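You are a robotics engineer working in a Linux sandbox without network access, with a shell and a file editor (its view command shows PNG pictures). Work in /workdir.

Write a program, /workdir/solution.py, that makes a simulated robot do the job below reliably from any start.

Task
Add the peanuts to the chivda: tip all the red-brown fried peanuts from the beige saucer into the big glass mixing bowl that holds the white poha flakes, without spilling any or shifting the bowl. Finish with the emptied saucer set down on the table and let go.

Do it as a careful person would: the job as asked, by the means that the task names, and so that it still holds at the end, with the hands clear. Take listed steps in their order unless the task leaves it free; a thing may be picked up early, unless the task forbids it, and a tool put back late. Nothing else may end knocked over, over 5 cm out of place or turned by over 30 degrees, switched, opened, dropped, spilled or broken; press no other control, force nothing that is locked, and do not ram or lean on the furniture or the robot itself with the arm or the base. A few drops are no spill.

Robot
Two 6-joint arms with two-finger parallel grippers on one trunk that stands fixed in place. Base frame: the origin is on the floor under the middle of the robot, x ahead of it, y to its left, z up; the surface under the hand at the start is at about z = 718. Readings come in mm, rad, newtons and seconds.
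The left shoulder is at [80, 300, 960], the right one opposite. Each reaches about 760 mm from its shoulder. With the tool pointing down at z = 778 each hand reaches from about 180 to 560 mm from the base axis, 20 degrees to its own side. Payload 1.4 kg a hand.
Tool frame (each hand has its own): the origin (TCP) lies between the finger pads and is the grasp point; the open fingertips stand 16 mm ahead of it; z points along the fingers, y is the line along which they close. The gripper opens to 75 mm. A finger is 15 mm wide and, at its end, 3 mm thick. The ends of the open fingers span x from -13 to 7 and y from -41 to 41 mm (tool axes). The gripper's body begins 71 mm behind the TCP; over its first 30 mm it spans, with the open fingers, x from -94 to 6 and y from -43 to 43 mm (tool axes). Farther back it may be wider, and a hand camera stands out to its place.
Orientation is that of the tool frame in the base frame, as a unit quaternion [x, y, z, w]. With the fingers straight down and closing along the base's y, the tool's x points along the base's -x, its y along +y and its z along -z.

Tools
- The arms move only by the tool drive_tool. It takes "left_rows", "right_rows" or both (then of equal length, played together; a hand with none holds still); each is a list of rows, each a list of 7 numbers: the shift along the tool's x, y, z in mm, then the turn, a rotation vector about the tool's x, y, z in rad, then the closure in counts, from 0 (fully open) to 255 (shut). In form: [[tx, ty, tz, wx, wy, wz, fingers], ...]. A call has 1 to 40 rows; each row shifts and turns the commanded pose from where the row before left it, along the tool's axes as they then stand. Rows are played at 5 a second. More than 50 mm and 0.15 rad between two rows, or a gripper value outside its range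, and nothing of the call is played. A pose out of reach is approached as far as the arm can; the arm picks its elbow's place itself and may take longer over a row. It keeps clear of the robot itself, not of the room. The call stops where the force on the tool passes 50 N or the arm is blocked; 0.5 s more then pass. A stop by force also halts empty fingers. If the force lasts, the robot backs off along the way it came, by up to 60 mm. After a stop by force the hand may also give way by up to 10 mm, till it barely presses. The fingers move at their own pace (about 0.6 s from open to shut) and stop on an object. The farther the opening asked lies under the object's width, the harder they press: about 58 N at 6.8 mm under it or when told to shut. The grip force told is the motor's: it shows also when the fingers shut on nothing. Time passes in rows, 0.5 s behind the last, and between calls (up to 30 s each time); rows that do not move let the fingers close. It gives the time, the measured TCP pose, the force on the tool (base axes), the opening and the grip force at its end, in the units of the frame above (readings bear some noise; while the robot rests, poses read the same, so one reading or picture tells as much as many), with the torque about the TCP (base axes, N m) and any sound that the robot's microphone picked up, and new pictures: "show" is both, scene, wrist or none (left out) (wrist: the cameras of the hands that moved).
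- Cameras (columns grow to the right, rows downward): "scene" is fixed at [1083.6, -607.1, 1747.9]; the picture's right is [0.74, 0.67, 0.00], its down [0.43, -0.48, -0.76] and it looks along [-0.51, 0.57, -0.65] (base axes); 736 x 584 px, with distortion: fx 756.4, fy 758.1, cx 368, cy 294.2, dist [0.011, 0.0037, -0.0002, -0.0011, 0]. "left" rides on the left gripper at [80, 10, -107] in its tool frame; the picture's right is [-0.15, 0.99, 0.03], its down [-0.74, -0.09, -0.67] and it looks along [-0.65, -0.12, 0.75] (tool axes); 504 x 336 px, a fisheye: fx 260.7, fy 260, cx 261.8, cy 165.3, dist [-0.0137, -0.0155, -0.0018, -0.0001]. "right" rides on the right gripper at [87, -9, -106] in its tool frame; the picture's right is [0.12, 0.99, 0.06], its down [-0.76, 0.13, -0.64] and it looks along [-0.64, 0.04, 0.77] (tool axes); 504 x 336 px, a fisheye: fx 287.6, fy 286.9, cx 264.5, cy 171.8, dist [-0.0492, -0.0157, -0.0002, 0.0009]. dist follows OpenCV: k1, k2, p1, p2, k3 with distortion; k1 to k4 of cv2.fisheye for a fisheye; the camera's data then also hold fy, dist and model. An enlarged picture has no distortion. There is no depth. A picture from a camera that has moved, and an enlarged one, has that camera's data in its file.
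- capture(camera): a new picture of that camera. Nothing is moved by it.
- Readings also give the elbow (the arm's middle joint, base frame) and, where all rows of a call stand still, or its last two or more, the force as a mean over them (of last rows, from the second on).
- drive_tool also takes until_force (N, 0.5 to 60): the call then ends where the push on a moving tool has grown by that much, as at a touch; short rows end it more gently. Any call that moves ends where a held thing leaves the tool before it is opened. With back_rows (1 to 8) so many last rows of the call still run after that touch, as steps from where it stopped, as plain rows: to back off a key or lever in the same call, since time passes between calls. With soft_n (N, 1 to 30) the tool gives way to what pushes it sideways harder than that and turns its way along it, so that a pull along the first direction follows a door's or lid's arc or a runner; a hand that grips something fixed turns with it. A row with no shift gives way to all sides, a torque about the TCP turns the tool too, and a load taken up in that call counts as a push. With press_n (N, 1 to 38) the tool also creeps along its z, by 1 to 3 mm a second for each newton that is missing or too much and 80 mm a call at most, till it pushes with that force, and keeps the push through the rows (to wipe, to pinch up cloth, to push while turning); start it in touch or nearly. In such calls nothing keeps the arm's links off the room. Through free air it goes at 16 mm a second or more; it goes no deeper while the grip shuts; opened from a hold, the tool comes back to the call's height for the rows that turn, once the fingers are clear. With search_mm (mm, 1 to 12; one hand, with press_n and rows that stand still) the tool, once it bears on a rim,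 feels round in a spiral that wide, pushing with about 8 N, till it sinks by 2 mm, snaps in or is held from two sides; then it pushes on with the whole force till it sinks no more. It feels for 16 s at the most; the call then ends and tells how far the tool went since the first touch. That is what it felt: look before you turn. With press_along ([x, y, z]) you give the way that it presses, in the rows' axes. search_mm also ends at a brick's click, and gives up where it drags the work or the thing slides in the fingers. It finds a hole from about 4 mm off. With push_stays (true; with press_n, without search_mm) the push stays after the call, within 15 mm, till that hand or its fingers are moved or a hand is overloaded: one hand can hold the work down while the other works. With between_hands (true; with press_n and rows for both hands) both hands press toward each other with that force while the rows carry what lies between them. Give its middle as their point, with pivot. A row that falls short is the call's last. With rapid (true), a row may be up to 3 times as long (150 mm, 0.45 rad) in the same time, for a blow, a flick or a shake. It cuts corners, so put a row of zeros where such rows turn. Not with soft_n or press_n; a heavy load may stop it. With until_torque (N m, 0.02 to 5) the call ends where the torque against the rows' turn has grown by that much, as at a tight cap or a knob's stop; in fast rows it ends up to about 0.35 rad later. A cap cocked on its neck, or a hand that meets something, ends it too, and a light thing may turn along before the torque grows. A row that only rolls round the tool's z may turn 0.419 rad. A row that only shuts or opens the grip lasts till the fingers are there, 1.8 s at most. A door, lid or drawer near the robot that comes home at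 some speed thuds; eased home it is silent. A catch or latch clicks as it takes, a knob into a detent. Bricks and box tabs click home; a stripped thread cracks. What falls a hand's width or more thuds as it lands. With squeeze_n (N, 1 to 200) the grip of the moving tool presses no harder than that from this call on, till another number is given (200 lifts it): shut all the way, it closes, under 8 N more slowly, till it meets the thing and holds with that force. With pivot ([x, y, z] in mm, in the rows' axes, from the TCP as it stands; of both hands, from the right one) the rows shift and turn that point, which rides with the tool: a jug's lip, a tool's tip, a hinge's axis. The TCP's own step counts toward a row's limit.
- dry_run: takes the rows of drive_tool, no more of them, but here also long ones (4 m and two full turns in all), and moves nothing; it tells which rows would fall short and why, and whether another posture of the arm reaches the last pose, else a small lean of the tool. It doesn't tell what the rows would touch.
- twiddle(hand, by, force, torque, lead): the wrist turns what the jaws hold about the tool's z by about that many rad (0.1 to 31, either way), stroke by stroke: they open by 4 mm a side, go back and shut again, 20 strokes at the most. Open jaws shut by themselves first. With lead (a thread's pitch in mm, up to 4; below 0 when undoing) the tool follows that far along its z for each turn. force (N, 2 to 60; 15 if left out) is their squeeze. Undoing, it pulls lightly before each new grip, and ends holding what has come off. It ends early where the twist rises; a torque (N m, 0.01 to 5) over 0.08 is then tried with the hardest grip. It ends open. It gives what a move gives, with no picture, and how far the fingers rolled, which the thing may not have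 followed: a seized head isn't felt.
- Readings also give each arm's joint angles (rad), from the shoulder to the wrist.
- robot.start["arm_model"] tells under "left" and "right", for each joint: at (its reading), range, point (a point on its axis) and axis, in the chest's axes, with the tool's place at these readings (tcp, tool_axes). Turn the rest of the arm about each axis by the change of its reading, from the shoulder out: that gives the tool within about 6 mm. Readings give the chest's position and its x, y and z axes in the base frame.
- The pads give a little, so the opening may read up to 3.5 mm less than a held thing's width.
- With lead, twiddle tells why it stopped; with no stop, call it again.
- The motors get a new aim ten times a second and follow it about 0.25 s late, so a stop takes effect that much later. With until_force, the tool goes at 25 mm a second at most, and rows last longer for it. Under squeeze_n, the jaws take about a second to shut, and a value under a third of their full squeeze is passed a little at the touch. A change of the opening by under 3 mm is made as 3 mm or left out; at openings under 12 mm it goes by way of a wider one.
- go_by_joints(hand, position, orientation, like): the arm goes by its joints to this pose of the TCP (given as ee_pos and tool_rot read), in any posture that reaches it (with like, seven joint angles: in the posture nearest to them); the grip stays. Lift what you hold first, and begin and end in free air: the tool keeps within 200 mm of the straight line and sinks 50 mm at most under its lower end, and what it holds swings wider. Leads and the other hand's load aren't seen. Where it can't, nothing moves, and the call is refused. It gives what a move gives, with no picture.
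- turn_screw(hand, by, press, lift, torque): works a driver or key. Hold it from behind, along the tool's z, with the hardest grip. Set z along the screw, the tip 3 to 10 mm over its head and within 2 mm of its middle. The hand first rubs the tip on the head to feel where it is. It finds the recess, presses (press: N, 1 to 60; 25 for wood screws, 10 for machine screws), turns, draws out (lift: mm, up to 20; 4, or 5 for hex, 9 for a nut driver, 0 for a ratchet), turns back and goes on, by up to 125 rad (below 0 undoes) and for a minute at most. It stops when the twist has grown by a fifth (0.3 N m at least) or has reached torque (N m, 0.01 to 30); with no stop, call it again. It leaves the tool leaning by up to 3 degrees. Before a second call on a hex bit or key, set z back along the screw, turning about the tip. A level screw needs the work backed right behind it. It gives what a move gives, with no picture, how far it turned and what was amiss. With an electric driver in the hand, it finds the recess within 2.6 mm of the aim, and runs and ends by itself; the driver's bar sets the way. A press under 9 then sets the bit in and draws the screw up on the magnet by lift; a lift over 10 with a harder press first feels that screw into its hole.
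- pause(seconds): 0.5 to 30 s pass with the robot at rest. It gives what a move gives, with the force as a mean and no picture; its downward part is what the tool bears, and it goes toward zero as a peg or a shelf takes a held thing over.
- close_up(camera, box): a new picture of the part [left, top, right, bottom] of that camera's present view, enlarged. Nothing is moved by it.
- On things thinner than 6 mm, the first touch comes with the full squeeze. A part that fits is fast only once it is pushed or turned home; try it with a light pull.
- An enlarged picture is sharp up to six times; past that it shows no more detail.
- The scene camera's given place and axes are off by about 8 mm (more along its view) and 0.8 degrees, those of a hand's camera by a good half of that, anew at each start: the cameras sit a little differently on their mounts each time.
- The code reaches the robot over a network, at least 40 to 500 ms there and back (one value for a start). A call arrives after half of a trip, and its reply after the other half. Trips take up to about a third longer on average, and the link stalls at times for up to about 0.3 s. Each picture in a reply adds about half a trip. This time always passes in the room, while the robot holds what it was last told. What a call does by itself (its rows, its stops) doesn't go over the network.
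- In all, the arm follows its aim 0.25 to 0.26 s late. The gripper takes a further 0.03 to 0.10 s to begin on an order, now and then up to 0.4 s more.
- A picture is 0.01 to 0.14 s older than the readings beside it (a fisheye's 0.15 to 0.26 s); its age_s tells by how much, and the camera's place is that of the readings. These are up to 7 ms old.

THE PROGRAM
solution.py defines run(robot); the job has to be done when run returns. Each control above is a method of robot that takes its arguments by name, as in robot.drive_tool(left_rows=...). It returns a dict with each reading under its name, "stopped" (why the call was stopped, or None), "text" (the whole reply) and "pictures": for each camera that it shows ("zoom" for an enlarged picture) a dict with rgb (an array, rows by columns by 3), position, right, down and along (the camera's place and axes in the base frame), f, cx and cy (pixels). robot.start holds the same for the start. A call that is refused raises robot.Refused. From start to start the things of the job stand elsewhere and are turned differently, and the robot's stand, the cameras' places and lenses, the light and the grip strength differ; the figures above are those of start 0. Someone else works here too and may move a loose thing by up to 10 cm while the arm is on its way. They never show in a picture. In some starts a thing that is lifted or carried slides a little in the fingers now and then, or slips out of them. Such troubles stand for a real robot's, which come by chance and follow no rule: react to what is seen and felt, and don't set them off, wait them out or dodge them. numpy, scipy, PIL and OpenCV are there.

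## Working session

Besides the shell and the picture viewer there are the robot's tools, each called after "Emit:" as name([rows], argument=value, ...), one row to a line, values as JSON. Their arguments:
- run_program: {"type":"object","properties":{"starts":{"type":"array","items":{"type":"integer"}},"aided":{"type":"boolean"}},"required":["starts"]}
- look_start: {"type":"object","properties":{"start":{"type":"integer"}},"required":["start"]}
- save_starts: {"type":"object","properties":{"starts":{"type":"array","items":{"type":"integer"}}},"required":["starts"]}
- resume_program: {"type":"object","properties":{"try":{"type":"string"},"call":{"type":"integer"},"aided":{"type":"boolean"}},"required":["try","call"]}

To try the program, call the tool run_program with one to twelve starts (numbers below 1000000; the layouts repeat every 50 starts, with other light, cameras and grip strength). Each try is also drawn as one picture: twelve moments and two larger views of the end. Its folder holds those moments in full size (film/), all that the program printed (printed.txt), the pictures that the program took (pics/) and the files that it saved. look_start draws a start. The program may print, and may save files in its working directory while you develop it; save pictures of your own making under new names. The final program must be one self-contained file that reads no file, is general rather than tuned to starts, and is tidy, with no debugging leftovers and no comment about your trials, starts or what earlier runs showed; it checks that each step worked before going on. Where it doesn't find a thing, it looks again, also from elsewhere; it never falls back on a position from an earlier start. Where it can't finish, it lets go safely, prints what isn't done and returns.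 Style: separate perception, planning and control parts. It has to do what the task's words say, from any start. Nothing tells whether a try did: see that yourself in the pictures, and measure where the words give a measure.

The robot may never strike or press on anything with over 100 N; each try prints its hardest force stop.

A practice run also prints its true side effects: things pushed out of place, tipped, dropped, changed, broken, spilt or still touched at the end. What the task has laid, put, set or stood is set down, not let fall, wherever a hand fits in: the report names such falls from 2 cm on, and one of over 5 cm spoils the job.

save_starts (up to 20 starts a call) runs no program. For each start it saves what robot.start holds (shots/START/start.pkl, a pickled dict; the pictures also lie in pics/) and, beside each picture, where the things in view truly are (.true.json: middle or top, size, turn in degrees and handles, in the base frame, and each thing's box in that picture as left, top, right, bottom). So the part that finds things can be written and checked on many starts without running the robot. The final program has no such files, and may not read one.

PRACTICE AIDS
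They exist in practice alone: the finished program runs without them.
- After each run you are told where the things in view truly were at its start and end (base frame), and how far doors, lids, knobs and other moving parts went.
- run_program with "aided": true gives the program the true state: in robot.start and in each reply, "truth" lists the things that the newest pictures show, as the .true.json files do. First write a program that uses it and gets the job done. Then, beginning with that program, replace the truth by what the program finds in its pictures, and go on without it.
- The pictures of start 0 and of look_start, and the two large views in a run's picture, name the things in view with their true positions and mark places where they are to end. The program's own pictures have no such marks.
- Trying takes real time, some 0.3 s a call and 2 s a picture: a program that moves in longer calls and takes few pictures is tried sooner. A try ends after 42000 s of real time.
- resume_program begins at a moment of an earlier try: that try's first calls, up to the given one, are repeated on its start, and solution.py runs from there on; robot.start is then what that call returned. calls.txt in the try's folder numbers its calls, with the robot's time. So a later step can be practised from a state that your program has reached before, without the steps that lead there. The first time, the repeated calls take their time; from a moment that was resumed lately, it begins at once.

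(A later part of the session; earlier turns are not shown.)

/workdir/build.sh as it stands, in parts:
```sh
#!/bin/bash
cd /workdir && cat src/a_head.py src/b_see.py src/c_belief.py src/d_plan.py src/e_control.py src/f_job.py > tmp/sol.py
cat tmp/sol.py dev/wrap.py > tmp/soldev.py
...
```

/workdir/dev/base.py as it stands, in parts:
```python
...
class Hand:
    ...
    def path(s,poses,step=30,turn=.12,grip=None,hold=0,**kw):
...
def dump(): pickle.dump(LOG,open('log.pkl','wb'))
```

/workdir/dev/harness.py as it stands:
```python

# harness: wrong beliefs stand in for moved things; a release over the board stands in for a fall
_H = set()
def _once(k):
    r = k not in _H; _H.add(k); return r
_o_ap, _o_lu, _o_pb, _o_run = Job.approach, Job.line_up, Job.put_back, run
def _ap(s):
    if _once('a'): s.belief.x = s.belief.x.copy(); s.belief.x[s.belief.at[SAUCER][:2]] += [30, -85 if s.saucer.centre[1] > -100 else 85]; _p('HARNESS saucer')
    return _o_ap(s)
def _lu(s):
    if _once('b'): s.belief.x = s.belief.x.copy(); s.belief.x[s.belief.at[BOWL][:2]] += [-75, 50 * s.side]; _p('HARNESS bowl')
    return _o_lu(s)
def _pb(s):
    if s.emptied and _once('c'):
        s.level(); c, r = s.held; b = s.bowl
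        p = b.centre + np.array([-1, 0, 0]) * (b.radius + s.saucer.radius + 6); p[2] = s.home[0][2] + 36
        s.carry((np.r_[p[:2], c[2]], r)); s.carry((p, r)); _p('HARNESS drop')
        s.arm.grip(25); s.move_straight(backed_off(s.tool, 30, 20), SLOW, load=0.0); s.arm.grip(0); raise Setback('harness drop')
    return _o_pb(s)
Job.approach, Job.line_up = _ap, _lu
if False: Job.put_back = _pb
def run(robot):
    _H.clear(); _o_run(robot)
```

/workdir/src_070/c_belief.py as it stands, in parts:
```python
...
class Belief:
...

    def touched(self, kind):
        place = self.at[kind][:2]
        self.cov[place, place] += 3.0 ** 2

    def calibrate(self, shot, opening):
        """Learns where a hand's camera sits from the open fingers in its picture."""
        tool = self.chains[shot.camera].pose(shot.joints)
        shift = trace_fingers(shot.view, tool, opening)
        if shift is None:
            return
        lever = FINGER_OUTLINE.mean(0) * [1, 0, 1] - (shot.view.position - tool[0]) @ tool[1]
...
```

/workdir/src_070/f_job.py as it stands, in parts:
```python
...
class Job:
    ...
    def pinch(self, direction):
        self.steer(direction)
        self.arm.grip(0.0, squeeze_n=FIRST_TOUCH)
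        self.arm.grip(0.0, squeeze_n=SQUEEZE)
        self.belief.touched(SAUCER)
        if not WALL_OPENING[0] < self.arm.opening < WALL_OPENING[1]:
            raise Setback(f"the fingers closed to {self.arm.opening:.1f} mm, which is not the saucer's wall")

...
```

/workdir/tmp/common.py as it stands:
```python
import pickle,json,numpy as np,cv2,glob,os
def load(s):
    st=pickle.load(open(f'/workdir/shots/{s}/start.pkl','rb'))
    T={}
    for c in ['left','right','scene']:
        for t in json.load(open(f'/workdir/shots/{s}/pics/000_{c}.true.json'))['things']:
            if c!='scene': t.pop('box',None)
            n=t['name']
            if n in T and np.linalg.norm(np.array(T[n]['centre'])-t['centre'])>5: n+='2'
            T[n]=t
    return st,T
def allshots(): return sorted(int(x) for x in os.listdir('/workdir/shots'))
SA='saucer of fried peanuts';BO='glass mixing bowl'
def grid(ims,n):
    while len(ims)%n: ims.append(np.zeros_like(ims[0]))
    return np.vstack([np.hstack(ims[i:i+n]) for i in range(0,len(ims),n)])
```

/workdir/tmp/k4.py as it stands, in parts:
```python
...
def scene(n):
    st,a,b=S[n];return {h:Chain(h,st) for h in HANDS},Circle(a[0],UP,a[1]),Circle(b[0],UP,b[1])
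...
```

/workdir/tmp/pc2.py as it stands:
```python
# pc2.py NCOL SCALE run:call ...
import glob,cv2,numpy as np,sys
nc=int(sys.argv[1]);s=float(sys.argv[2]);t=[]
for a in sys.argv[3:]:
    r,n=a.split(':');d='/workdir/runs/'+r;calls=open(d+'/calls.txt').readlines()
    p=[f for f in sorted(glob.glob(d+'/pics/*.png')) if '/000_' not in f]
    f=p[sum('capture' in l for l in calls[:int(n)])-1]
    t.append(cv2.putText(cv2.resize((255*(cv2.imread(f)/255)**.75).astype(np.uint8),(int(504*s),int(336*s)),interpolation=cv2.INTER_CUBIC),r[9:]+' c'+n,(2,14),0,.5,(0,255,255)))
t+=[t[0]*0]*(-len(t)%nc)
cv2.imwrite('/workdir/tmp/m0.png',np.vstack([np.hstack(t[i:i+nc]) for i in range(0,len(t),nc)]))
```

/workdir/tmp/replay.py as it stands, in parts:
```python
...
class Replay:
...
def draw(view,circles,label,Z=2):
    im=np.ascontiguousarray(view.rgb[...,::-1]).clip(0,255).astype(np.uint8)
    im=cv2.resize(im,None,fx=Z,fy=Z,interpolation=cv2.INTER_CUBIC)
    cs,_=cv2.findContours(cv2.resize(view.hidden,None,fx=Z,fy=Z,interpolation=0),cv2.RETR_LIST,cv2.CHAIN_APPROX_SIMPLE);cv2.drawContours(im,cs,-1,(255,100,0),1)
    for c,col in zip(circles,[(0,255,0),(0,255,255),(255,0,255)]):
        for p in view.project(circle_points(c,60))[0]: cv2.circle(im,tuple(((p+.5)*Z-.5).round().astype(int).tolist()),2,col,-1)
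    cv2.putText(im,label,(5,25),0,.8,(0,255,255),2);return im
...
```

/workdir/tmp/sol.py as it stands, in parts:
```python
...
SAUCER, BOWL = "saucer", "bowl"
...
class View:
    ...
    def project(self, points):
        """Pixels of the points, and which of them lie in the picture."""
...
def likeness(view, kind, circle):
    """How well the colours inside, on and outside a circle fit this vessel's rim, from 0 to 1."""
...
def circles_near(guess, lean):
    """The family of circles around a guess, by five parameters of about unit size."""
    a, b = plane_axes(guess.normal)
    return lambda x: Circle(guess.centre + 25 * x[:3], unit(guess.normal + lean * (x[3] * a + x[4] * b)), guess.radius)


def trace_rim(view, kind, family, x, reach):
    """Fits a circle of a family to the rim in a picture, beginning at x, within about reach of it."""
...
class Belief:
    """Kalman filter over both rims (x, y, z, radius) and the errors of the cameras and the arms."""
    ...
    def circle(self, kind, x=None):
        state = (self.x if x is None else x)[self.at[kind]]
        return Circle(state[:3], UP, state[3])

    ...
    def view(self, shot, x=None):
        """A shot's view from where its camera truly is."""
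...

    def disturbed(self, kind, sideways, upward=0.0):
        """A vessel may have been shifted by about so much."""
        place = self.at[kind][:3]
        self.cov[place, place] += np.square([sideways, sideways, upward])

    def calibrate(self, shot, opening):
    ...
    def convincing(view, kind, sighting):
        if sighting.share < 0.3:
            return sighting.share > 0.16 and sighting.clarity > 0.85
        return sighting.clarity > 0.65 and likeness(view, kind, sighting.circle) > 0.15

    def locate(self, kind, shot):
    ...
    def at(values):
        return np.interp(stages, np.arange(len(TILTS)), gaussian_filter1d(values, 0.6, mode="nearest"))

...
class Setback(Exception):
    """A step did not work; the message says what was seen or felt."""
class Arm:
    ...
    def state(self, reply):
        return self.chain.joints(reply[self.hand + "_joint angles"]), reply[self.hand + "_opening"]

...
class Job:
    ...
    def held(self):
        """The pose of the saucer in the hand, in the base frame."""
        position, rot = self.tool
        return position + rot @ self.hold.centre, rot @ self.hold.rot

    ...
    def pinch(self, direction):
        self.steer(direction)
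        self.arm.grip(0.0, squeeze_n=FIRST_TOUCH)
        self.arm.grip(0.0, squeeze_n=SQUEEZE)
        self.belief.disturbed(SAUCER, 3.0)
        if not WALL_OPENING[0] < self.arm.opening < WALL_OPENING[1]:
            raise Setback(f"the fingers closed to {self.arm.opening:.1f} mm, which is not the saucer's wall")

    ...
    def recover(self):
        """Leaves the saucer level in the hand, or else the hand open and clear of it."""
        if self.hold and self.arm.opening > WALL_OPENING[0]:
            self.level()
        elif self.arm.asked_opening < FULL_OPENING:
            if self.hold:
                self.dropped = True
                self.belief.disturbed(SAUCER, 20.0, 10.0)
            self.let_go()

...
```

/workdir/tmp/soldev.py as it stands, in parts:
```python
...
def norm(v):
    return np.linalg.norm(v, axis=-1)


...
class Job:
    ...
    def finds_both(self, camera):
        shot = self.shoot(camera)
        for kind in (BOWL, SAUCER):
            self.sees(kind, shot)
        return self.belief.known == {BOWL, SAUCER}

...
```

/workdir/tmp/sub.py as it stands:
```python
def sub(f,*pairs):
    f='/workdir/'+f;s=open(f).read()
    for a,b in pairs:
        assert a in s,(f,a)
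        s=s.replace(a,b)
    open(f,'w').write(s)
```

View /workdir/tmp/m0.png

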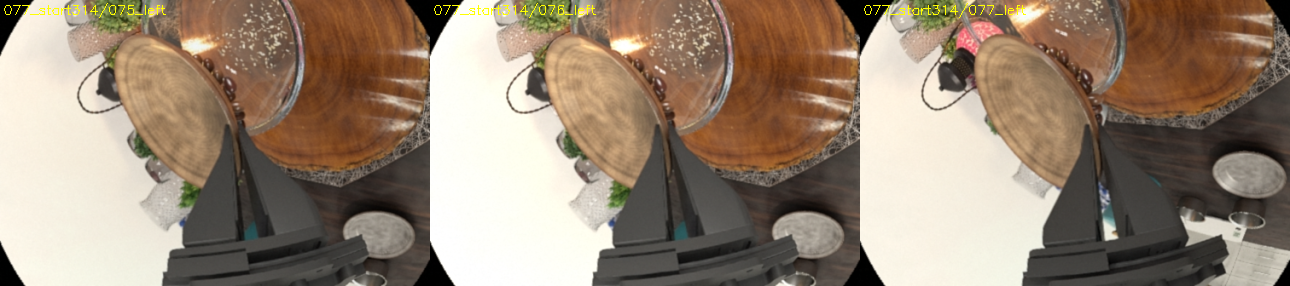

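```bash
cd /workdir && sed -n 1,22p src/b_see.py; sed -n 92,286p src/b_see.py; python3 tmp/pc2.py 3 0.85 074_start309:77 074_start305:84 074_start305:90
```

```text
# ======================================================================================
# Perception
# ======================================================================================

SAUCER, BOWL = "saucer", "bowl"
HANDS = ("left", "right")
USUAL_TABLE = 785.0
USUAL_RADIUS = {SAUCER: 71.0, BOWL: 85.5}    # the bowl's is that of the middle of its rim's bead
HEIGHT = {SAUCER: 0.38, BOWL: 1.26}          # of the rim over the table, in radii (the bowl is on a board)
BEAD = 0.038                                 # half the thickness of the bowl's rim, in radii

# The saucer's outside from top to foot: radius and depth, in radii of its rim.
PROFILE = ((0.965, 0), (0.995, 0.035), (0.83, 0.21), (0.64, 0.38))

# The outline of a shut finger, as the hand's camera sees it, in the tool frame; and how far off that camera may be.
FINGER_OUTLINE = np.array([[7, 20.1, -45], [7, 9.4, -20], [7, 5.2, -5], [7, 2.3, 14.3], [7, 0, 14.3],
                           [-8.8, 0, 14.3], [-19.4, 0, 0], [-37.6, 0, -30]])
CAMERA_DOUBT = 3.5

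# A traced rim: its circle, the parameters of that, rays to its edge (camera axes), the share of the whole
# rim that was found, and the share of its visible part.
Sighting = namedtuple("Sighting", "circle x rays share clarity")


def tones(rgb):
    """Log brightness and warmth. Their differences depend little on exposure and colour cast."""
    log = np.log(rgb + 12)
    return log.mean(-1), log[..., 0] - log[..., 2]


def likeness(view, kind, circle):
    """How well the colours inside, on and outside a circle fit this vessel's rim, from 0 to 1."""
    shares = (0.84, 0.9, 0.95, 0.975, 1.0, 1.025, 1.05, 1.15, 1.25)
    spokes = circle_points(circle, 72) - circle.centre
    rgb, seen = view.colours(circle.centre + np.multiply.outer(shares, spokes))
    if seen[4].mean() < 0.3:
        return 0.0
    light, warm = tones(rgb[:, seen[4]])
    inner, on, outer = warm[:2].mean(0), warm[2:7].min(0), warm[7:].mean(0)
    if kind == SAUCER:
        # A beige wall: somewhat warmer than the table around it, and no darker.
        return (ramp(np.percentile(inner - outer, 35), 0.03, 0.14) * ramp(np.median(inner - outer), 0.8, 0.55)
                * ramp(np.median(light[:2] - light[7:]), -0.25, 0.05))
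    # A colourless rim, through which and around which the wooden board shows.
    return ramp(np.percentile(inner - on, 60), 0.03, 0.15) * ramp(np.percentile(outer - on, 75), 0.03, 0.15)


def edge_field(rgb, blur):
    """Edges as complex numbers: their size (up to 1) is the edge's strength, their angle twice its direction."""
    tensor = sum(((cv2.Scharr(a, -1, 1, 0) + 1j * cv2.Scharr(a, -1, 0, 1)) / 32) ** 2 for a in tones(rgb))
    real, imag, size = (cv2.GaussianBlur(a, (0, 0), blur) for a in (tensor.real, tensor.imag, abs(tensor)))
    return ((real + 1j * imag) / (size + 0.04 ** 2)).astype(np.complex64)


def ring_scores(rgb, seen, radii):
    """For each radius and centre in a top view: how much of that ring runs along edges."""
    field = edge_field(rgb, 1.0) * seen
    pad = int(max(radii)) + 3
    shape = [fft.next_fast_len(n + 2 * pad) for n in field.shape]
    spectrum = fft.fft2(field, shape)
    grid = np.arange(-pad, pad + 1)
    grid = grid[None] + 1j * grid[:, None]
    scores = []
    for radius in radii:
        weight = np.clip(1 - abs(abs(grid) - radius), 0, 1)
        kernel = (weight / weight.sum() * np.exp(-2j * np.angle(grid))).astype(np.complex64)
        full = fft.ifft2(spectrum * fft.fft2(kernel, shape)).real
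        scores.append(full[pad:pad + field.shape[0], pad:pad + field.shape[1]])
    return np.array(scores)


def find_rings(view, kind, guess, span, cell=2.5):
    """Level circles within span of a guessed one that may be this vessel's rim, the likeliest first."""
    radii = guess.radius * np.arange(0.79, 1.25, 0.03)
    grid = np.arange(-span - 1.5 * guess.radius, span + 1.5 * guess.radius, cell)
    points = guess.centre + np.stack(np.broadcast_arrays(grid[None], grid[:, None], 0), -1)
    rgb, seen = view.colours(points)
    if seen.sum() < 400:
        return []
    rows, columns = np.flatnonzero(seen.any(1)), np.flatnonzero(seen.any(0))
    part = np.s_[max(rows[0] - 15, 0):rows[-1] + 15, max(columns[0] - 15, 0):columns[-1] + 15]
    scores = ring_scores(rgb[part], seen[part], radii / cell)
    peaks = np.argwhere((scores == maximum_filter(scores, (3, 5, 5))) & (scores > 0.2))
    found = []
    for i, y, x in peaks[np.argsort(-scores[tuple(peaks.T)])][:150]:
        circle = Circle(points[part][y, x], UP, radii[i])
        found.append((scores[i, y, x] * likeness(view, kind, circle), circle))
    return [circle for score, circle in sorted(found, key=lambda item: -item[0]) if score > 0.18][:5]


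def rim_response(kind, rgb, step, radius, grain):
    """How much each sample of colour profiles that run outward across a rim looks like that rim."""
    def smoothed(a, width, order=0):
        return gaussian_filter1d(a, width / step, axis=1, order=order, mode="nearest")

    def shifted(a, distance):
        return a[:, np.clip(np.arange(a.shape[1]) + int(round(distance / step)), 0, a.shape[1] - 1)]

    change = smoothed(rgb, grain, order=1) * (2.5 * grain / step) / (smoothed(rgb, 4 * grain) + 12)
    light, warm = change.mean(-1), change[..., 0] - change[..., 2]
    if kind == SAUCER:
        edge = np.maximum(np.maximum(-light, 0.5 * light) - 2 * warm, 0)
        return edge / (edge + 0.5)
    edge = np.hypot(light, warm)
    edge = edge / (edge + 0.25)
    half = BEAD * radius
    warmth = smoothed(tones(rgb)[1], 0.4 * half)
    dip = (shifted(warmth, 1.8 * half) + shifted(warmth, -1.8 * half)) / 2 - warmth
    return 0.6 * np.sqrt(shifted(edge, half) * shifted(edge, -half)) + 0.4 * np.tanh(dip / 0.25)


def rim_misses(rays, origin, circle):
    """Angle by which each ray from the origin passes outside a circle."""
    centre, normal, radius = circle.centre - origin, circle.normal, circle.radius
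    height, slant = centre @ normal, rays @ normal
    offset = height * rays - slant[:, None] * centre
    outward = unit(offset)
    gradient = height * outward - (outward @ centre + radius * np.sign(slant))[:, None] * normal
    return (norm(offset) - radius * abs(slant)) / norm(gradient)


def circles_near(guess, lean):
    """The family of circles around a guess, by five parameters of about unit size."""
    a, b = plane_axes(guess.normal)
    return lambda x: Circle(guess.centre + 25 * x[:3], unit(guess.normal + lean * (x[3] * a + x[4] * b)), guess.radius)


def trace_rim(view, kind, family, x, reach):
    """Fits a circle of a family to the rim in a picture, beginning at x, within about reach of it."""
    first = family(x)
    grain = max(0.6, 0.7 * norm(first.centre - view.position) / view.focal[0])
    tolerance = max(1.0, grain) * (1.0 if kind == SAUCER else 1.3)
    step = 0.25
    for width in np.geomspace(reach, 2.5, 4 if reach < 15 else 6):
        points = circle_points(family(x)) - view.position
        across = unit(np.cross(np.roll(points, -1, 0) - np.roll(points, 1, 0), points))
        across *= np.sign(np.sum(across * (points - points.mean(0))))
        offsets = np.arange(-width - 8, width + 8, step)
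        samples = points[:, None] + offsets[:, None] * across[:, None]
        rgb, seen = view.colours(samples + view.position)
        visible = seen[:, len(offsets) // 2]
        response = rim_response(kind, rgb, step, first.radius, grain) * seen
        nearness = (1 - 0.3 * (offsets / width) ** 2) * (abs(offsets) <= width)
        best = np.arange(len(points)), np.argmax(gaussian_filter1d(response, 1.0, axis=0, mode="wrap") * nearness, 1)
        clear = (response[best] > 0.27) & visible
        if clear.sum() < 20:
            return Sighting(first, x, np.zeros((0, 3)), 0.0, 0.0)
        rays, ranges = unit(samples[best][clear]), norm(points[clear])
        weights = ranges / max(0.6 * tolerance, width / 4)
        x = least_squares(lambda x: np.r_[np.arcsinh(rim_misses(rays, view.position, family(x)) * weights), x],
                          x, max_nfev=25).x
    good = abs(rim_misses(rays, view.position, family(x))) * ranges < tolerance
    return Sighting(family(x), x, rays[good] @ view.rot, good.sum() / len(points), good.sum() / visible.sum())


def search_rim(view, kind, guess, span, lean):
    """Sightings of a vessel within span of a guess, the best first. The camera may be off by about lean."""
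    found = []
    tips = [(0, 0), (1, 0), (-1, 0), (0, 1), (0, -1)] if lean > 0.05 else [(0, 0)]
    for tip in tips:
        error = turn([tip[0] * lean, tip[1] * lean, 0])
        for ring in find_rings(view.seen_from(view.position, error @ view.rot), kind, guess, span):
            ring = Circle(view.position + (ring.centre - view.position) @ error, UP @ error, ring.radius)
            sighting = trace_rim(view, kind, circles_near(ring, lean), np.zeros(5), 9)
            like = likeness(view, kind, sighting.circle)
            if sighting.share > 0.45 and sighting.clarity > 0.65 and like > 0.4:
                found.append((sighting.share * sighting.clarity * like, sighting))
        if any(score > 0.7 for score, _ in found):
            break
    return [sighting for _, sighting in sorted(found, key=lambda item: -item[0])]


def saucer_shell(radius, count=24):
    """Points on the saucer's outside, in its own frame: first those of its rim."""
    return np.concatenate([circle_points(Circle(-depth * radius * UP, UP, share * radius), count)
                           for share, depth in PROFILE])


def as_complex(pixels):
    return pixels[..., 0] + 1j * pixels[..., 1]


def fit_outline(view, outlines, count):
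    """Finds count parameters, of about unit size, at which an outline runs along the picture's edges.

    outlines gives for rows of parameters their points in the picture and the unit normals there.
    Also tells how much of the outline runs along edges, for the parameters found and for zeros.
    """
    def scores(x):
        spots, normals = outlines(x)
        along = map_coordinates(field, [spots.imag, spots.real], order=1) / normals ** 2
        return along.real.clip(0).mean(1) - 0.004 * norm(x) ** 2

    edges = edge_field(view.rgb, 0.7) * (view.hidden == 0)
    random = np.random.default_rng(0)
    best = zeros = np.zeros((1, count))
    for spread, blur in ((1.3, 3.0), (0.6, 2.0), (0.35, 1.4), (0.2, 1.0), (0.12, 0.7), (0.06, 0.7)):
        field = gaussian_filter(edges, blur) * max(blur / 1.5, 1)
        x = np.r_[best, zeros, best[np.arange(700) % len(best)] + spread * random.normal(size=(700, count))]
        best = x[np.argsort(-scores(x))[:20]]
    return best[0], *scores(np.r_[best[:1], zeros])


def trace_fingers(view, tool, opening):
    """How far a hand's camera lies from its given place (tool axes), by the outline of the open fingers."""
    def outlines(x):
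        spots, ahead = as_complex(view.project(placed(tool, points[:, None] - CAMERA_DOUBT * x[:, None]))[0])
        return spots, 1j * np.exp(1j * np.angle(ahead - spots))

    points = np.concatenate([np.linspace(a, b, int(norm(b - a) / 2.5) + 1, endpoint=False)
                             for a, b in zip(FINGER_OUTLINE, FINGER_OUTLINE[1:])]) + [0, opening / 2, 0]
    points = np.stack([(points[:-1] + points[1:]) / 2, points[1:]])
    points = np.concatenate([points, points * [1, -1, 1]], 1)
    x, score, _ = fit_outline(view, outlines, 3)
    return CAMERA_DOUBT * x if score > 0.35 else None
```

View /workdir/tmp/m0.png

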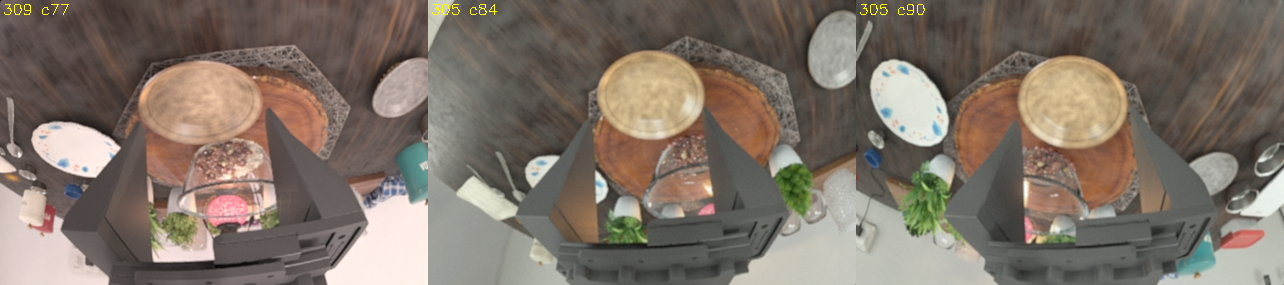

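```bash
cd /workdir && cat tmp/replay.py; cp tmp/sol.py tmp/sol_old.py; python3 - <<'E'
import sys; sys.path.insert(0,'tmp')
from sub import sub
sub('src/b_see.py',('np.maximum(-light, 0.5 * light) - 2 * warm, 0)','np.maximum(-light, 0.5 * light) - 2 * np.minimum(warm, 0.04), 0)'))
sub('src/c_belief.py',
('''        if sighting.share < 0.3:
            return sighting.share > 0.16 and sighting.clarity > 0.85
        return sighting.clarity > 0.65 and likeness(view, kind, sighting.circle) > 0.15
''','''        if sighting.clarity > 0.85:
            return sighting.share > 0.16
        return sighting.clarity > 0.65 and sighting.share > 0.3 and likeness(view, kind, sighting.circle) > 0.15
'''),
('''    def disturbed(self, kind, sideways, upward=0.0):
        """A vessel may have been shifted by about so much."""
        place = self.at[kind][:3]
        self.cov[place, place] += np.square([sideways, sideways, upward])
''','''    def touched(self, kind):
        place = self.at[kind][:2]
        self.cov[place, place] += 3.0 ** 2

    def fell(self, kind, position):
        """A vessel has come down somewhere under this position, on the table or on something low."""
        place = self.at[kind][:3]
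        self.x[place[:2]] = position[:2]
        self.cov[place, place] += np.square([40.0, 40.0, 10.0])
'''))
sub('src/f_job.py',
('self.belief.disturbed(SAUCER, 3.0)','self.belief.touched(SAUCER)'),
('self.belief.disturbed(SAUCER, 20.0, 10.0)','self.belief.fell(SAUCER, self.held[0])'))
E
./build.sh
```

```text
"""replay.py RUN [calls...]: feeds the logged replies to the present program; draws overlays for the given capture calls"""
import sys;sys.path.insert(0,'/workdir/tmp')
from common import *
def load_log(run):
    L=pickle.load(open(f'/workdir/runs/{run}/log.pkl','rb'))
    fs={c:sorted(glob.glob(f'/workdir/runs/{run}/pics/*_{c}.png')) for c in ('left','right','scene','zoom')}
    for i,(n,kw,r) in enumerate(L):
        for c,p in r['pictures'].items():
            p['rgb']=cv2.imread(fs[c].pop(0))[...,::-1]
    return L
class End(BaseException): pass
class Replay:
    replay=True
    class Refused(Exception): pass
    def __init__(s,run): s.L=load_log(run);s.start=s.L[0][2];s.i=0
    def nxt(s,name,kw):
        if s.i+1>=len(s.L): raise End
        if name=='drive_tool':
            rows=[v for k,v in kw.items() if k.endswith('_rows')][0]
            if len(rows)==40 and any(rows[-1][:6]): return [e for e in s.L[:s.i+1] if 't' in e[2]][-1][2]
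            while True:
                s.i+=1
                if s.L[s.i][0]!=name: print('DIVERGED',s.i,name);raise End
                rows=[v for k,v in s.L[s.i][1].items() if k.endswith('_rows')][0]
                if s.L[s.i][2]['stopped'] or not(len(rows)==40 and any(rows[-1][:6])): return s.L[s.i][2]
        s.i+=1
        if s.L[s.i][0]!=name or kw.get('camera')!=s.L[s.i][1].get('camera'): print('DIVERGED',s.i,name);raise End
        return s.L[s.i][2]
    def __getattr__(s,name): return lambda **kw: s.nxt(name,kw)
def draw(view,circles,label,Z=2):
    im=np.ascontiguousarray(view.rgb[...,::-1]).clip(0,255).astype(np.uint8)
    im=cv2.resize(im,None,fx=Z,fy=Z,interpolation=cv2.INTER_CUBIC)
    cs,_=cv2.findContours(cv2.resize(view.hidden,None,fx=Z,fy=Z,interpolation=0),cv2.RETR_LIST,cv2.CHAIN_APPROX_SIMPLE);cv2.drawContours(im,cs,-1,(255,100,0),1)
    for c,col in zip(circles,[(0,255,0),(0,255,255),(255,0,255)]):
        for p in view.project(circle_points(c,60))[0]: cv2.circle(im,tuple(((p+.5)*Z-.5).round().astype(int).tolist()),2,col,-1)
    cv2.putText(im,label,(5,25),0,.8,(0,255,255),2);return im
from sol import circle_points
if __name__=='__main__':
    import soldev as S
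    R=Replay(sys.argv[1]);want=[int(a) for a in sys.argv[2:]];ims={}
    os_,oh=S.Job.sees,S.Job.check_hold
    def show(j,shot,kind):
        if R.i in want:
            cs=[j.belief.circle(kind)]+([S.Circle(j.held[0],j.held[1][:,2],j.saucer.radius)] if j.hold else [])
            ims[R.i]=cv2.resize(draw(j.belief.view(shot),cs,f'{R.i}'),(756,504),interpolation=cv2.INTER_AREA)
    def sees(j,kind,shot):
        r=os_(j,kind,shot);show(j,shot,kind);return r
    def ch(j,*a):
        r=oh(j,*a);show(j,r,S.BOWL);return r
    S.Job.sees,S.Job.check_hold=sees,ch
    try: S.run(R)
    except End: pass
    if ims: cv2.imwrite('/workdir/tmp/m0.png',grid(list(ims.values()),2))
```

```bash
cd /workdir && cat > tmp/cmp.py <<'E'
import sys;sys.path.insert(0,'/workdir/tmp')
from replay import *
import importlib,io,contextlib
from multiprocessing import Pool
def one(a):
    run,mod=a;S=importlib.import_module(mod);R=Replay(run);out={};o=S.Job.sees
    def sees(j,kind,shot):
        r=o(j,kind,shot);p,rot=j.tool
        out[R.i,kind]=(r,(j.belief.circle(kind).centre-p)@rot,R.i+1<len(R.L) and 'squeeze_n' in R.L[R.i+1][1]);return r
    S.Job.sees=sees
    try:
        with contextlib.redirect_stdout(io.StringIO()): S.run(R)
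    except End: pass
    S.Job.sees=o
    return out,R.i,len(R.L)
runs=[p.split('/')[-1] for p in sorted(glob.glob('/workdir/runs/070*'))]
with Pool(4) as P: res=P.map(one,[(r,m) for r in runs for m in ('sol_old','sol')])
np.set_printoptions(precision=1,suppress=True)
for r,(a,ia,n),(b,ib,_) in zip(runs,res[::2],res[1::2]):
    ks=[k for k in a if k in b]
    print(r,ia,ib,n,'flag diffs',[(k,b[k][0]) for k in ks if a[k][0]!=b[k][0]],[b[k][1]-a[k][1] for k in ks if a[k][2]][-1:], 'max %.1f'%max(np.abs(b[k][1]-a[k][1]).max() for k in ks))
E
nproc; OMP_NUM_THREADS=1 python3 tmp/cmp.py
```

```text
2
070_start101 103 103 104 flag diffs [] [array([-0.,  0.,  0.])] max 0.3
070_start16 57 57 58 flag diffs [] [array([ 0.3, -0.1, -0.5])] max 0.6
070_start235 58 58 59 flag diffs [] [array([-0.1, -0. ,  0.1])] max 0.4
070_start237 58 30 59 flag diffs [((29, 'bowl'), True)] [array([ 0.1, -0.1,  0.2])] max 1.9
070_start302 125 17 126 flag diffs [] [] max 5.3
070_start303 73 73 74 flag diffs [] [array([-0. ,  0.2,  0.2])] max 0.7
070_start305 69 69 70 flag diffs [] [array([ 0.3,  0.2, -0.4])] max 0.9
070_start307 56 56 57 flag diffs [] [array([ 0.1,  0.1, -0.1])] max 0.7
070_start309 68 68 69 flag diffs [] [array([ 0. ,  0.1, -0.2])] max 3.5
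070_start31 64 5 65 flag diffs [] [] max 611.8
070_start312 95 95 96 flag diffs [] [array([ 0. , -0. ,  0.1])] max 0.6
070_start314 90 90 91 flag diffs [] [array([ 0.2,  0.1, -0.3])] max 3.2
```

```bash
cd /workdir && for s in 31 302; do python3 tmp/replay.py 070_start$s | grep "sees\|==\|DIV" | cut -c1-150 | head -14; echo ---old; grep "sees\|==" runs/070_start$s/printed.txt | cut -c1-150 | head -$([ $s = 31 ] && echo 8 || echo 13); done
```

```text
[  0   0.0] == prepare left 1 zero [0. 0. 0. 0. 0. 0.] cam [0. 0. 0.] F [0. 0. 0. 0. 0. 0.]
[  0   0.0] == survey left 1 zero [0. 0. 0. 0. 0. 0.] cam [0. 0. 0.] F [0. 0. 0. 0. 0. 0.]
[  1   0.0] sees bowl scene True [666.4  40.6 841.8] r 81.2  (0.99 0.99 d60 s3.7)
[  1   0.0] sees saucer scene True [ 315.  -200.9  763. ] r 67.6  (1.00 1.00 d60 s1.4)
[  3   5.3] sees bowl scene True [667.7  41.7 840.3] r 81.1  (0.99 0.99 d0 s2.4) (0.99 0.99 d60 s2.4)
[  3   5.3] sees saucer scene True [ 316.7 -201.2  762.7] r 67.5  (1.00 1.00 d0 s1.4) (1.00 1.00 d60 s1.4)
DIVERGED 5 capture
---old
[  0   0.0] == prepare left 1 zero [0. 0. 0. 0. 0. 0.] cam [0. 0. 0.] F [0. 0. 0. 0. 0. 0.]
[  0   0.0] == survey left 1 zero [0. 0. 0. 0. 0. 0.] cam [0. 0. 0.] F [0. 0. 0. 0. 0. 0.]
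[  1   0.0] sees bowl scene True [666.4  40.6 841.8] r 81.2  (0.99 0.99 d60 s3.7)
[  1   0.0] sees saucer scene True [ 326.  -193.8  759.5] r 67.3  (1.00 1.00 d60 s5.5)
[  3   5.3] sees bowl scene True [671.8  43.9 837.7] r 80.8  (0.99 0.99 d0 s2.8) (0.99 0.99 d60 s2.8)
[  3   5.3] sees saucer scene True [ 329.5 -193.   758.5] r 67.1  (1.00 1.00 d0 s3.8) (1.00 1.00 d60 s3.8)
[  5   9.7] sees bowl right True [664.2  39.9 827.7] r 82.0  (0.91 0.91 d0 s0.7) (0.91 0.91 d60 s0.2)
[  7  13.9] sees saucer right True [ 308.8 -210.   748.7] r 68.9  (0.94 1.00 d0 s1.0) (0.94 1.00 d60 s0.2)
[  0   0.0] == prepare left 1 zero [0. 0. 0. 0. 0. 0.] cam [0. 0. 0.] F [0. 0. 0. 0. 0. 0.]
[  0   0.0] == survey left 1 zero [0. 0. 0. 0. 0. 0.] cam [0. 0. 0.] F [0. 0. 0. 0. 0. 0.]
[  1   0.0] sees bowl scene True [711.9  68.9 880.9] r 84.5  (1.00 1.00 d60 s0.6)
[  1   0.0] sees saucer scene True [ 345.5 -267.6  796.9] r 69.7  (1.00 1.00 d60 s1.8) (0.66 0.66 d60 s144.3)
[  4   9.2] sees bowl scene True [713.9  70.3 877.7] r 84.5  (1.00 1.00 d0 s0.3) (1.00 1.00 d60 s0.3)
[  4   9.2] sees saucer scene True [ 346.1 -267.   796.2] r 69.7  (1.00 1.00 d0 s0.9) (1.00 1.00 d60 s0.9)
[  7  16.0] sees bowl left True [724.3  77.6 884.6] r 83.0  (0.89 0.89 d0 s0.8) (0.89 0.89 d60 s0.4) (0.91 0.91 d0 s0.8) (0.91 0.91 d60 s0.3)
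[  9  21.8] sees saucer left True [ 355.5 -260.4  801.4] r 69.0  (1.00 1.00 d0 s2.1) (1.00 1.00 d60 s2.0)
[  9  21.8] == approach left -1 zero [-0.3 -0.2 -0.1 -0.2  0.4  0.8] cam [ 5.8  5.9 -3.8] F [  2.4  -5.2  11.5 -10.2   0.1   1.8]
[ 13  31.3] sees saucer left True [ 356.4 -261.7  795.9] r 69.1  (0.91 1.00 d0 s1.9) (0.91 1.00 d60 s0.9)
[ 15  36.4] sees saucer left True [ 355.7 -262.8  794. ] r 69.2  (0.87 1.00 d0 s1.3) (0.87 1.00 d60 s0.3)
[ 15  36.4] == let_go left -1 zero [-0.2  0.1  0.7 -1.2  0.8  0.6] cam [ 5.8  5.7 -3.8] F [  7.4 -37.7  22.7  12.5   3.4   2.3]
DIVERGED 17 drive_tool
---old
[  0   0.0] == prepare left 1 zero [0. 0. 0. 0. 0. 0.] cam [0. 0. 0.] F [0. 0. 0. 0. 0. 0.]
[  0   0.0] == survey left 1 zero [0. 0. 0. 0. 0. 0.] cam [0. 0. 0.] F [0. 0. 0. 0. 0. 0.]
[  1   0.0] sees bowl scene True [711.9  68.9 880.9] r 84.5  (1.00 1.00 d60 s0.6)
[  1   0.0] sees saucer scene True [ 341.1 -271.2  798.4] r 69.8  (0.86 0.86 d60 s0.4) (0.66 0.66 d60 s145.7)
[  4   9.2] sees bowl scene True [712.5  69.1 879. ] r 84.6  (1.00 1.00 d0 s0.1) (1.00 1.00 d60 s0.1)
[  4   9.2] sees saucer scene True [ 340.7 -271.8  798.6] r 69.8  (0.79 0.79 d0 s-0.5) (0.79 0.79 d60 s-0.8) (0.79 0.79 d0 s-0.5) (0.79 0.79 d60 s-0.7
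[  7  16.0] sees bowl left True [723.1  76.4 886.2] r 83.1  (0.91 0.91 d0 s1.0) (0.91 0.91 d60 s0.3)
[  9  21.8] sees saucer left True [ 354.6 -260.1  804.3] r 68.8  (1.00 1.00 d0 s2.1) (1.00 1.00 d60 s2.0)
[  9  21.8] == approach left -1 zero [-0.3 -0.2 -0.2 -0.1  0.4  0.8] cam [ 5.8  5.9 -3.8] F [-0.2 -1.6 -3.   0.8 -0.2  1.2]
[ 13  31.3] sees saucer left True [ 355.5 -261.6  797.8] r 68.9  (0.91 1.00 d0 s2.3) (0.91 1.00 d60 s1.2)
[ 15  36.4] sees saucer left True [ 354.8 -262.9  795.6] r 69.0  (0.85 0.98 d0 s1.4) (0.85 0.98 d60 s0.3)
[ 17  38.6] sees saucer left True [ 354.7 -263.5  794.2] r 69.1  (0.81 0.93 d0 s0.5) (0.81 0.93 d60 s0.2)
[ 19  41.0] sees saucer left True [ 354.6 -263.8  793.6] r 69.1  (0.79 0.91 d0 s0.1) (0.79 0.91 d60 s-0.1)
```

```bash
cd /workdir && cat tmp/common.py | head -30; ls shots/0 shots/0/pics; cat > tmp/scn.py <<'E'
import sys;sys.path.insert(0,'/workdir/tmp')
import importlib,glob,pickle,json,numpy as np
from multiprocessing import Pool
def one(a):
    d,mod=a;S=importlib.import_module(mod);st=pickle.load(open(d+'/start.pkl','rb'))
    class R:
        start=st
        def capture(s,camera): return st
    j=S.Job(R());ok=j.finds_both('scene')
    T=json.load(open(glob.glob(d+'/pics/*scene.true.json')[0]));T=T['things'] if isinstance(T,dict) else T;T={t['name']:t for t in T}
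    e=[np.linalg.norm(j.belief.circle(k).centre[:2]-T[n]['centre'][:2]) if k in j.belief.known and n in T else np.nan for k,n in (('saucer','saucer of fried peanuts'),('bowl','glass mixing bowl'))]
    return e
ds=sorted(glob.glob('/workdir/shots/*'))
for m in sys.argv[1:]:
    with Pool(2) as P: E=np.array(P.map(one,[(d,m) for d in ds]))
    print(m,np.nanmean(E,0).round(1),np.nanmax(E,0).round(1),'missing',[(d.split('/')[-1],np.isnan(e).astype(int).tolist()) for d,e in zip(ds,E) if np.isnan(e).any()])
E
OMP_NUM_THREADS=1 python3 tmp/scn.py sol_old sol 2>&1 | tail -5
sed -e 's/^Job.approach, Job.line_up = _ap, _lu//' -e 's/^if False: //' dev/harness.py | cat tmp/soldev.py - > solution.py
```

```text
import pickle,json,numpy as np,cv2,glob,os
def load(s):
    st=pickle.load(open(f'/workdir/shots/{s}/start.pkl','rb'))
    T={}
    for c in ['left','right','scene']:
        for t in json.load(open(f'/workdir/shots/{s}/pics/000_{c}.true.json'))['things']:
            if c!='scene': t.pop('box',None)
            n=t['name']
            if n in T and np.linalg.norm(np.array(T[n]['centre'])-t['centre'])>5: n+='2'
            T[n]=t
    return st,T
def allshots(): return sorted(int(x) for x in os.listdir('/workdir/shots'))
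SA='saucer of fried peanuts';BO='glass mixing bowl'
def grid(ims,n):
    while len(ims)%n: ims.append(np.zeros_like(ims[0]))
    return np.vstack([np.hstack(ims[i:i+n]) for i in range(0,len(ims),n)])
shots/0:
pics
start.pkl

shots/0/pics:
000_left.json
000_left.png
000_left.true.json
000_right.json
000_right.png
000_right.true.json
000_scene.json
000_scene.png
000_scene.true.json
sol_old [13.1 10.9] [37.4 32.1] missing []
sol [12.5 10.7] [34.9 33.1] missing []
```

Emit:
run_program(starts=[309,305], aided=true)

```text
start 309: the program ran to its end; ended at 323 s after 152 calls; force stops 0; side effects: none; picture: runs/080_start309/film.png
truly, at the start (base frame, mm): saucer of fried peanuts middle [384.0, -10.0, 810.0], turned 167.0 degrees; glass mixing bowl middle [808.0, 204.0, 865.0], turned 45.0 degrees; teaspoon middle [600.0, -273.0, 803.0], turned -26.0 degrees; spoon middle [610.0, -178.0, 805.0], turned -49.0 degrees; napkin middle [626.0, -443.0, 798.0], its own corners [[533.0, -329.0, 796.0], [532.0, -335.0, 798.0], [540.0, -334.0, 799.0], [544.0, -331.0, 800.0]], 26% lying open; salt cup middle [746.0, -290.0, 807.0], turned -110.0 degrees; saucer of chana dal middle [705.0, 527.0, 807.0], turned -105.0 degrees; flowered plate middle [711.0, -62.0, 808.0], turned -68.0 degrees; round wooden board middle [788.0, 212.0, 809.0], turned -96.0 degrees; openwork place mat middle [810.0, 212.0, 797.0], turned -96.0 degrees; turmeric cup middle [833.0, -351.0, 807.0], turned -106.0 degrees
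truly, at the end (base frame, mm): saucer of fried peanuts middle [639.0, 202.0, 835.0], turned -125.0 degrees; glass mixing bowl middle [808.0, 204.0, 865.0], turned 45.0 degrees; teaspoon middle [600.0, -273.0, 803.0], turned -26.0 degrees; napkin middle [626.0, -443.0, 798.0], its own corners [[533.0, -329.0, 796.0], [532.0, -335.0, 798.0], [540.0, -334.0, 799.0], [544.0, -331.0, 800.0]], 26% lying open; spoon middle [610.0, -178.0, 805.0], turned -49.0 degrees
                                                                                                                                                                                                                                                                                                                                                                                                                                                                                                                                                                                                                                                                                                                                                                                                                                                                                                                                                                                                                                                                                                                                                                                                                                                                                                                                                                                                                                                                                                                                                                                                                                                                                                                                                                                                                                                                                                                                                                                                          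                                                                                                                                                                                                                                                                                                                                                                                                                                                                                                                                                                                end 323.1

start 305: the program ran to its end; ended at 332 s after 155 calls; force stops 0; side effects: none; picture: runs/080_start305/film.png
truly, at the start (base frame, mm): saucer of fried peanuts middle [378.0, -117.0, 712.0], turned -140.0 degrees; glass mixing bowl middle [720.0, 155.0, 760.0], turned -89.0 degrees; steel snack bowl middle [499.0, 523.0, 718.0], turned -100.0 degrees; teaspoon middle [613.0, -339.0, 705.0], turned 2.0 degrees; saucer of chana dal middle [609.0, 439.0, 709.0], turned -56.0 degrees; spoon middle [638.0, -241.0, 707.0], turned -29.0 degrees; napkin middle [688.0, -454.0, 700.0], its own corners [[584.0, -372.0, 699.0], [585.0, -378.0, 700.0], [591.0, -375.0, 701.0], [594.0, -372.0, 702.0]], 26% lying open; round wooden board middle [701.0, 154.0, 710.0], turned -83.0 degrees; steel snack bowl middle [618.0, 573.0, 718.0], turned -79.0 degrees; flowered plate middle [688.0, -103.0, 709.0], turned -55.0 degrees; openwork place mat middle [721.0, 159.0, 699.0], turned -83.0 degrees; kitchen scale tare button middle [496.0, 652.0, 716.0], slid to -0.0 (shut 0.0, open 2.0); artificial fir tree middle [796.0, 313.0, 775.0], turned -83.0 degrees; salt cup middle [787.0, -314.0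, 709.0], turned -123.0 degrees
truly, at the end (base frame, mm): saucer of fried peanuts middle [562.0, 152.0, 733.0], turned -70.0 degrees; glass mixing bowl middle [720.0, 155.0, 760.0], turned -89.0 degrees; steel snack bowl middle [499.0, 523.0, 718.0], turned -100.0 degrees
truly, parts that move: kitchen scale tare button slides from 0 (shut) to 2 (open) mm: -0 at the start, -0 to -0 on the way, -0 at the end
                                                                                                                                                                                                                                                                                                                                                                                                                                                                                                                                                                                                                                                                                                                                                                                                                                                                                                                                                                                                                                                                                                                                                                                                                                                                                                                                                                                                                                                                                                                                                                                                                                                                                                                                                                                                                                                                                                                                                                                                                                                          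                                                                                                                                                                                                                                                                                                                                                                                                                                                                                                                                end 331.9
```

```bash
cd /workdir && for s in 309 305; do echo "-- $s"; awk '/HARNESS drop/{p=1} p{print}' runs/080_start$s/printed.txt | grep -v "grip \|move \|== " | cut -c1-120 | head -24; done
```

```text
-- 309
[ 57 118.8] HARNESS drop
Setback: harness drop
[ 66 139.9] sees saucer left False [616.9 202.  814.5] r 73.6 [-22.1  -0.  -34.5] ['0.00/0.00']
[ 67 139.9] sees saucer scene True [630.6 209.  833. ] r 73.7 [ -8.4   7.  -16. ] (0.93 0.93 d0 s4.7) (0.93 0.93 d60 s4.
[ 69 144.1] sees saucer left False [630.6 209.  833.1] r 73.7 [ -8.4   7.  -15.9] ['0.68/0.70']
[ 70 144.1] sees saucer scene True [630.8 206.9 834.8] r 73.7 [ -8.2   4.9 -14.2] (0.88 0.88 d0 s5.2) (0.88 0.88 d60 s3.
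[ 72 150.7] sees saucer left False [630.9 206.9 834.7] r 73.8 [ -8.1   4.9 -14.3] ['0.56/0.56']
[ 73 150.7] sees saucer scene True [630.8 206.1 835.4] r 73.8 [ -8.2   4.1 -13.6] (0.87 0.87 d0 s3.9) (0.87 0.87 d60 s3.
Setback: the hand's camera does not show the saucer where it was seen
[ 75 155.8] sees bowl scene True [818.1 196.4 913.5] r 87.3 [10.1 -7.6  3.5] (1.00 1.00 d60 s14.1) (0.96 0.96 d60 s1.1)
[ 75 155.8] sees saucer scene True [640.2 215.7 838.7] r 74.2 [  1.2  13.7 -10.3] (0.90 0.90 d60 s3.5)
[ 77 161.5] sees saucer left False [640.2 215.7 838.7] r 74.2 [  1.2  13.7 -10.3] ['0.35/0.35']
[ 78 161.5] sees saucer scene True [637.7 217.  839.2] r 74.5 [-1.3 15.  -9.8] (0.87 0.87 d0 s5.2) (0.87 0.87 d60 s3.3) 
[ 80 166.6] sees saucer left False [637.7 217.  839.2] r 74.5 [-1.3 15.  -9.8] ['0.38/0.38']
[ 81 166.6] sees saucer scene True [637.3 216.  838.9] r 74.3 [ -1.7  14.  -10.1] (0.87 0.87 d0 s1.2) (0.87 0.87 d60 s1.
[ 83 173.5] sees saucer left False [637.3 216.  838.9] r 74.3 [ -1.7  14.  -10.1] ['0.37/0.37']
[ 84 173.5] sees saucer scene True [635.6 217.2 839.2] r 74.5 [-3.4 15.2 -9.8] (0.88 0.88 d0 s2.3) (0.88 0.88 d60 s1.8) 
Setback: the hand's camera does not show the saucer where it was seen
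[ 86 179.1] sees bowl scene True [818.2 196.4 913.6] r 87.3 [10.2 -7.6  3.6] (1.00 1.00 d60 s13.2) (0.99 0.99 d60 s1.1) 
[ 86 179.1] sees saucer scene True [640.3 215.8 838.9] r 74.2 [  1.3  13.8 -10.1] (0.90 0.90 d60 s3.5)
[ 88 184.8] sees saucer left False [640.3 215.8 838.9] r 74.2 [  1.3  13.8 -10.1] ['0.41/0.43']
[ 89 184.8] sees saucer scene True [637.7 217.4 839.4] r 74.5 [-1.3 15.4 -9.6] (0.88 0.88 d0 s4.9) (0.88 0.88 d60 s3.2) 
[ 91 190.1] sees saucer left False [637.7 217.4 839.4] r 74.5 [-1.3 15.4 -9.6] ['0.35/0.35']
[ 92 190.1] sees saucer scene True [637.  216.9 839.4] r 74.4 [-2.  14.9 -9.6] (0.87 0.87 d0 s1.2) (0.87 0.87 d60 s1.0) 
-- 305
[ 64 122.2] HARNESS drop
Setback: harness drop
[ 73 142.2] sees saucer left False [542.1 154.9 719.5] r 66.9 [-19.9   2.9 -26.5] (0.66 0.90 d0 s1787.9) (0.66 0.90 d60 
[ 74 142.2] sees saucer scene True [549.5 157.5 731.4] r 66.9 [-12.5   5.5 -14.6] (0.91 0.91 d0 s3.3) (0.91 0.91 d60 s3.
[ 76 146.0] sees saucer left True [558.  154.4 738.6] r 66.4 [-4.   2.4 -7.4] (0.83 0.91 d0 s7.3) (0.83 0.91 d60 s1.9)
[ 76 146.0] peanut area 0.0
[ 80 157.5] sees saucer left False [558.  154.4 738.6] r 66.4 [-4.   2.4 -7.4] ['0.54/0.59']
Setback: the saucer was lost from sight on the way to it
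[ 86 170.7] sees saucer left True [558.8 154.  738.8] r 66.4 [-3.2  2.  -7.2] (0.88 0.90 d0 s1.2) (0.88 0.90 d60 s0.1)
[ 86 170.7] peanut area 0.0
[ 90 180.5] sees saucer left False [558.8 154.  738.8] r 66.4 [-3.2  2.  -7.2] ['0.54/0.58']
Setback: the saucer was lost from sight on the way to it
[ 96 193.7] sees saucer left True [558.9 153.8 738.8] r 66.3 [-3.1  1.8 -7.2] (0.85 0.87 d0 s0.6) (0.85 0.87 d60 s0.1)
[ 96 193.7] peanut area 0.0
[100 203.9] sees saucer left False [558.9 153.8 738.8] r 66.3 [-3.1  1.8 -7.2] ['0.55/0.59']
Setback: the saucer was lost from sight on the way to it
[106 217.0] sees saucer left True [559.  153.5 739. ] r 66.3 [-3.   1.5 -7. ] (0.86 0.89 d0 s0.5) (0.86 0.89 d60 s0.2) (
[106 217.0] peanut area 0.0
[110 227.1] sees saucer left False [559.  153.5 739. ] r 66.3 [-3.   1.5 -7. ] ['0.53/0.58']
Setback: the saucer was lost from sight on the way to it
[116 240.5] sees saucer left True [559.  153.3 739.2] r 66.3 [-3.   1.3 -6.8] (0.88 0.89 d0 s0.4) (0.88 0.89 d60 s0.2)
[116 240.5] peanut area 0.0
[120 250.3] sees saucer left False [559.  153.3 739.2] r 66.3 [-3.   1.3 -6.8] ['0.53/0.59']
Setback: the saucer was lost from sight on the way to it
```

```bash
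cd /workdir && cat > tmp/brd.py <<'E'
import sys;sys.path.insert(0,'/workdir/tmp')
from replay import *
import sol as S,io,contextlib
keep=[]
for run,want in (('080_start305',(73,80)),('080_start309',(66,69))):
    R=Replay(run);o=S.Belief.locate
    def loc(b,kind,shot):
        if R.i in want: keep.append((b.view(shot),b.circle(kind)))
        if R.i>=max(want): raise End
        return o(b,kind,shot)
    S.Belief.locate=loc
    opb=S.Job.put_back
    def pb(j):
        k=[i for i,e in enumerate(R.L) if i>R.i and e[0]=='drive_tool' and e[2]['left_opening']<1][0];R.i=k;j.arm.joints,j.arm.opening=j.arm.state(R.L[k][2]);j.arm.aim=j.arm.joints;j.tipping=None;raise S.Setback('x')
    S.Job.put_back=pb
    try: S.run(R)
    except End: pass
    S.Belief.locate=o;S.Job.put_back=opb
pickle.dump(keep,open('/workdir/tmp/brd.pkl','wb'))
ims=[]
for v,g in keep:
    s=S.trace_rim(v,'saucer',S.circles_near(g,.04),np.zeros(5),9);im=draw(v,[g,s.circle],'%.2f %.2f'%(s.clarity,S.likeness(v,'saucer',s.circle)))
    if len(s.rays):
        for p in v.project(v.position+100*s.rays@v.rot.T)[0]: cv2.circle(im,tuple((p*2).round().astype(int).tolist()),2,(0,0,255),-1)
    ims.append(im[:460,200:800])
cv2.imwrite('/workdir/tmp/m0.png',grid(ims,2))
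E
python3 tmp/brd.py
```

```text
Setback: x
Setback: x
```

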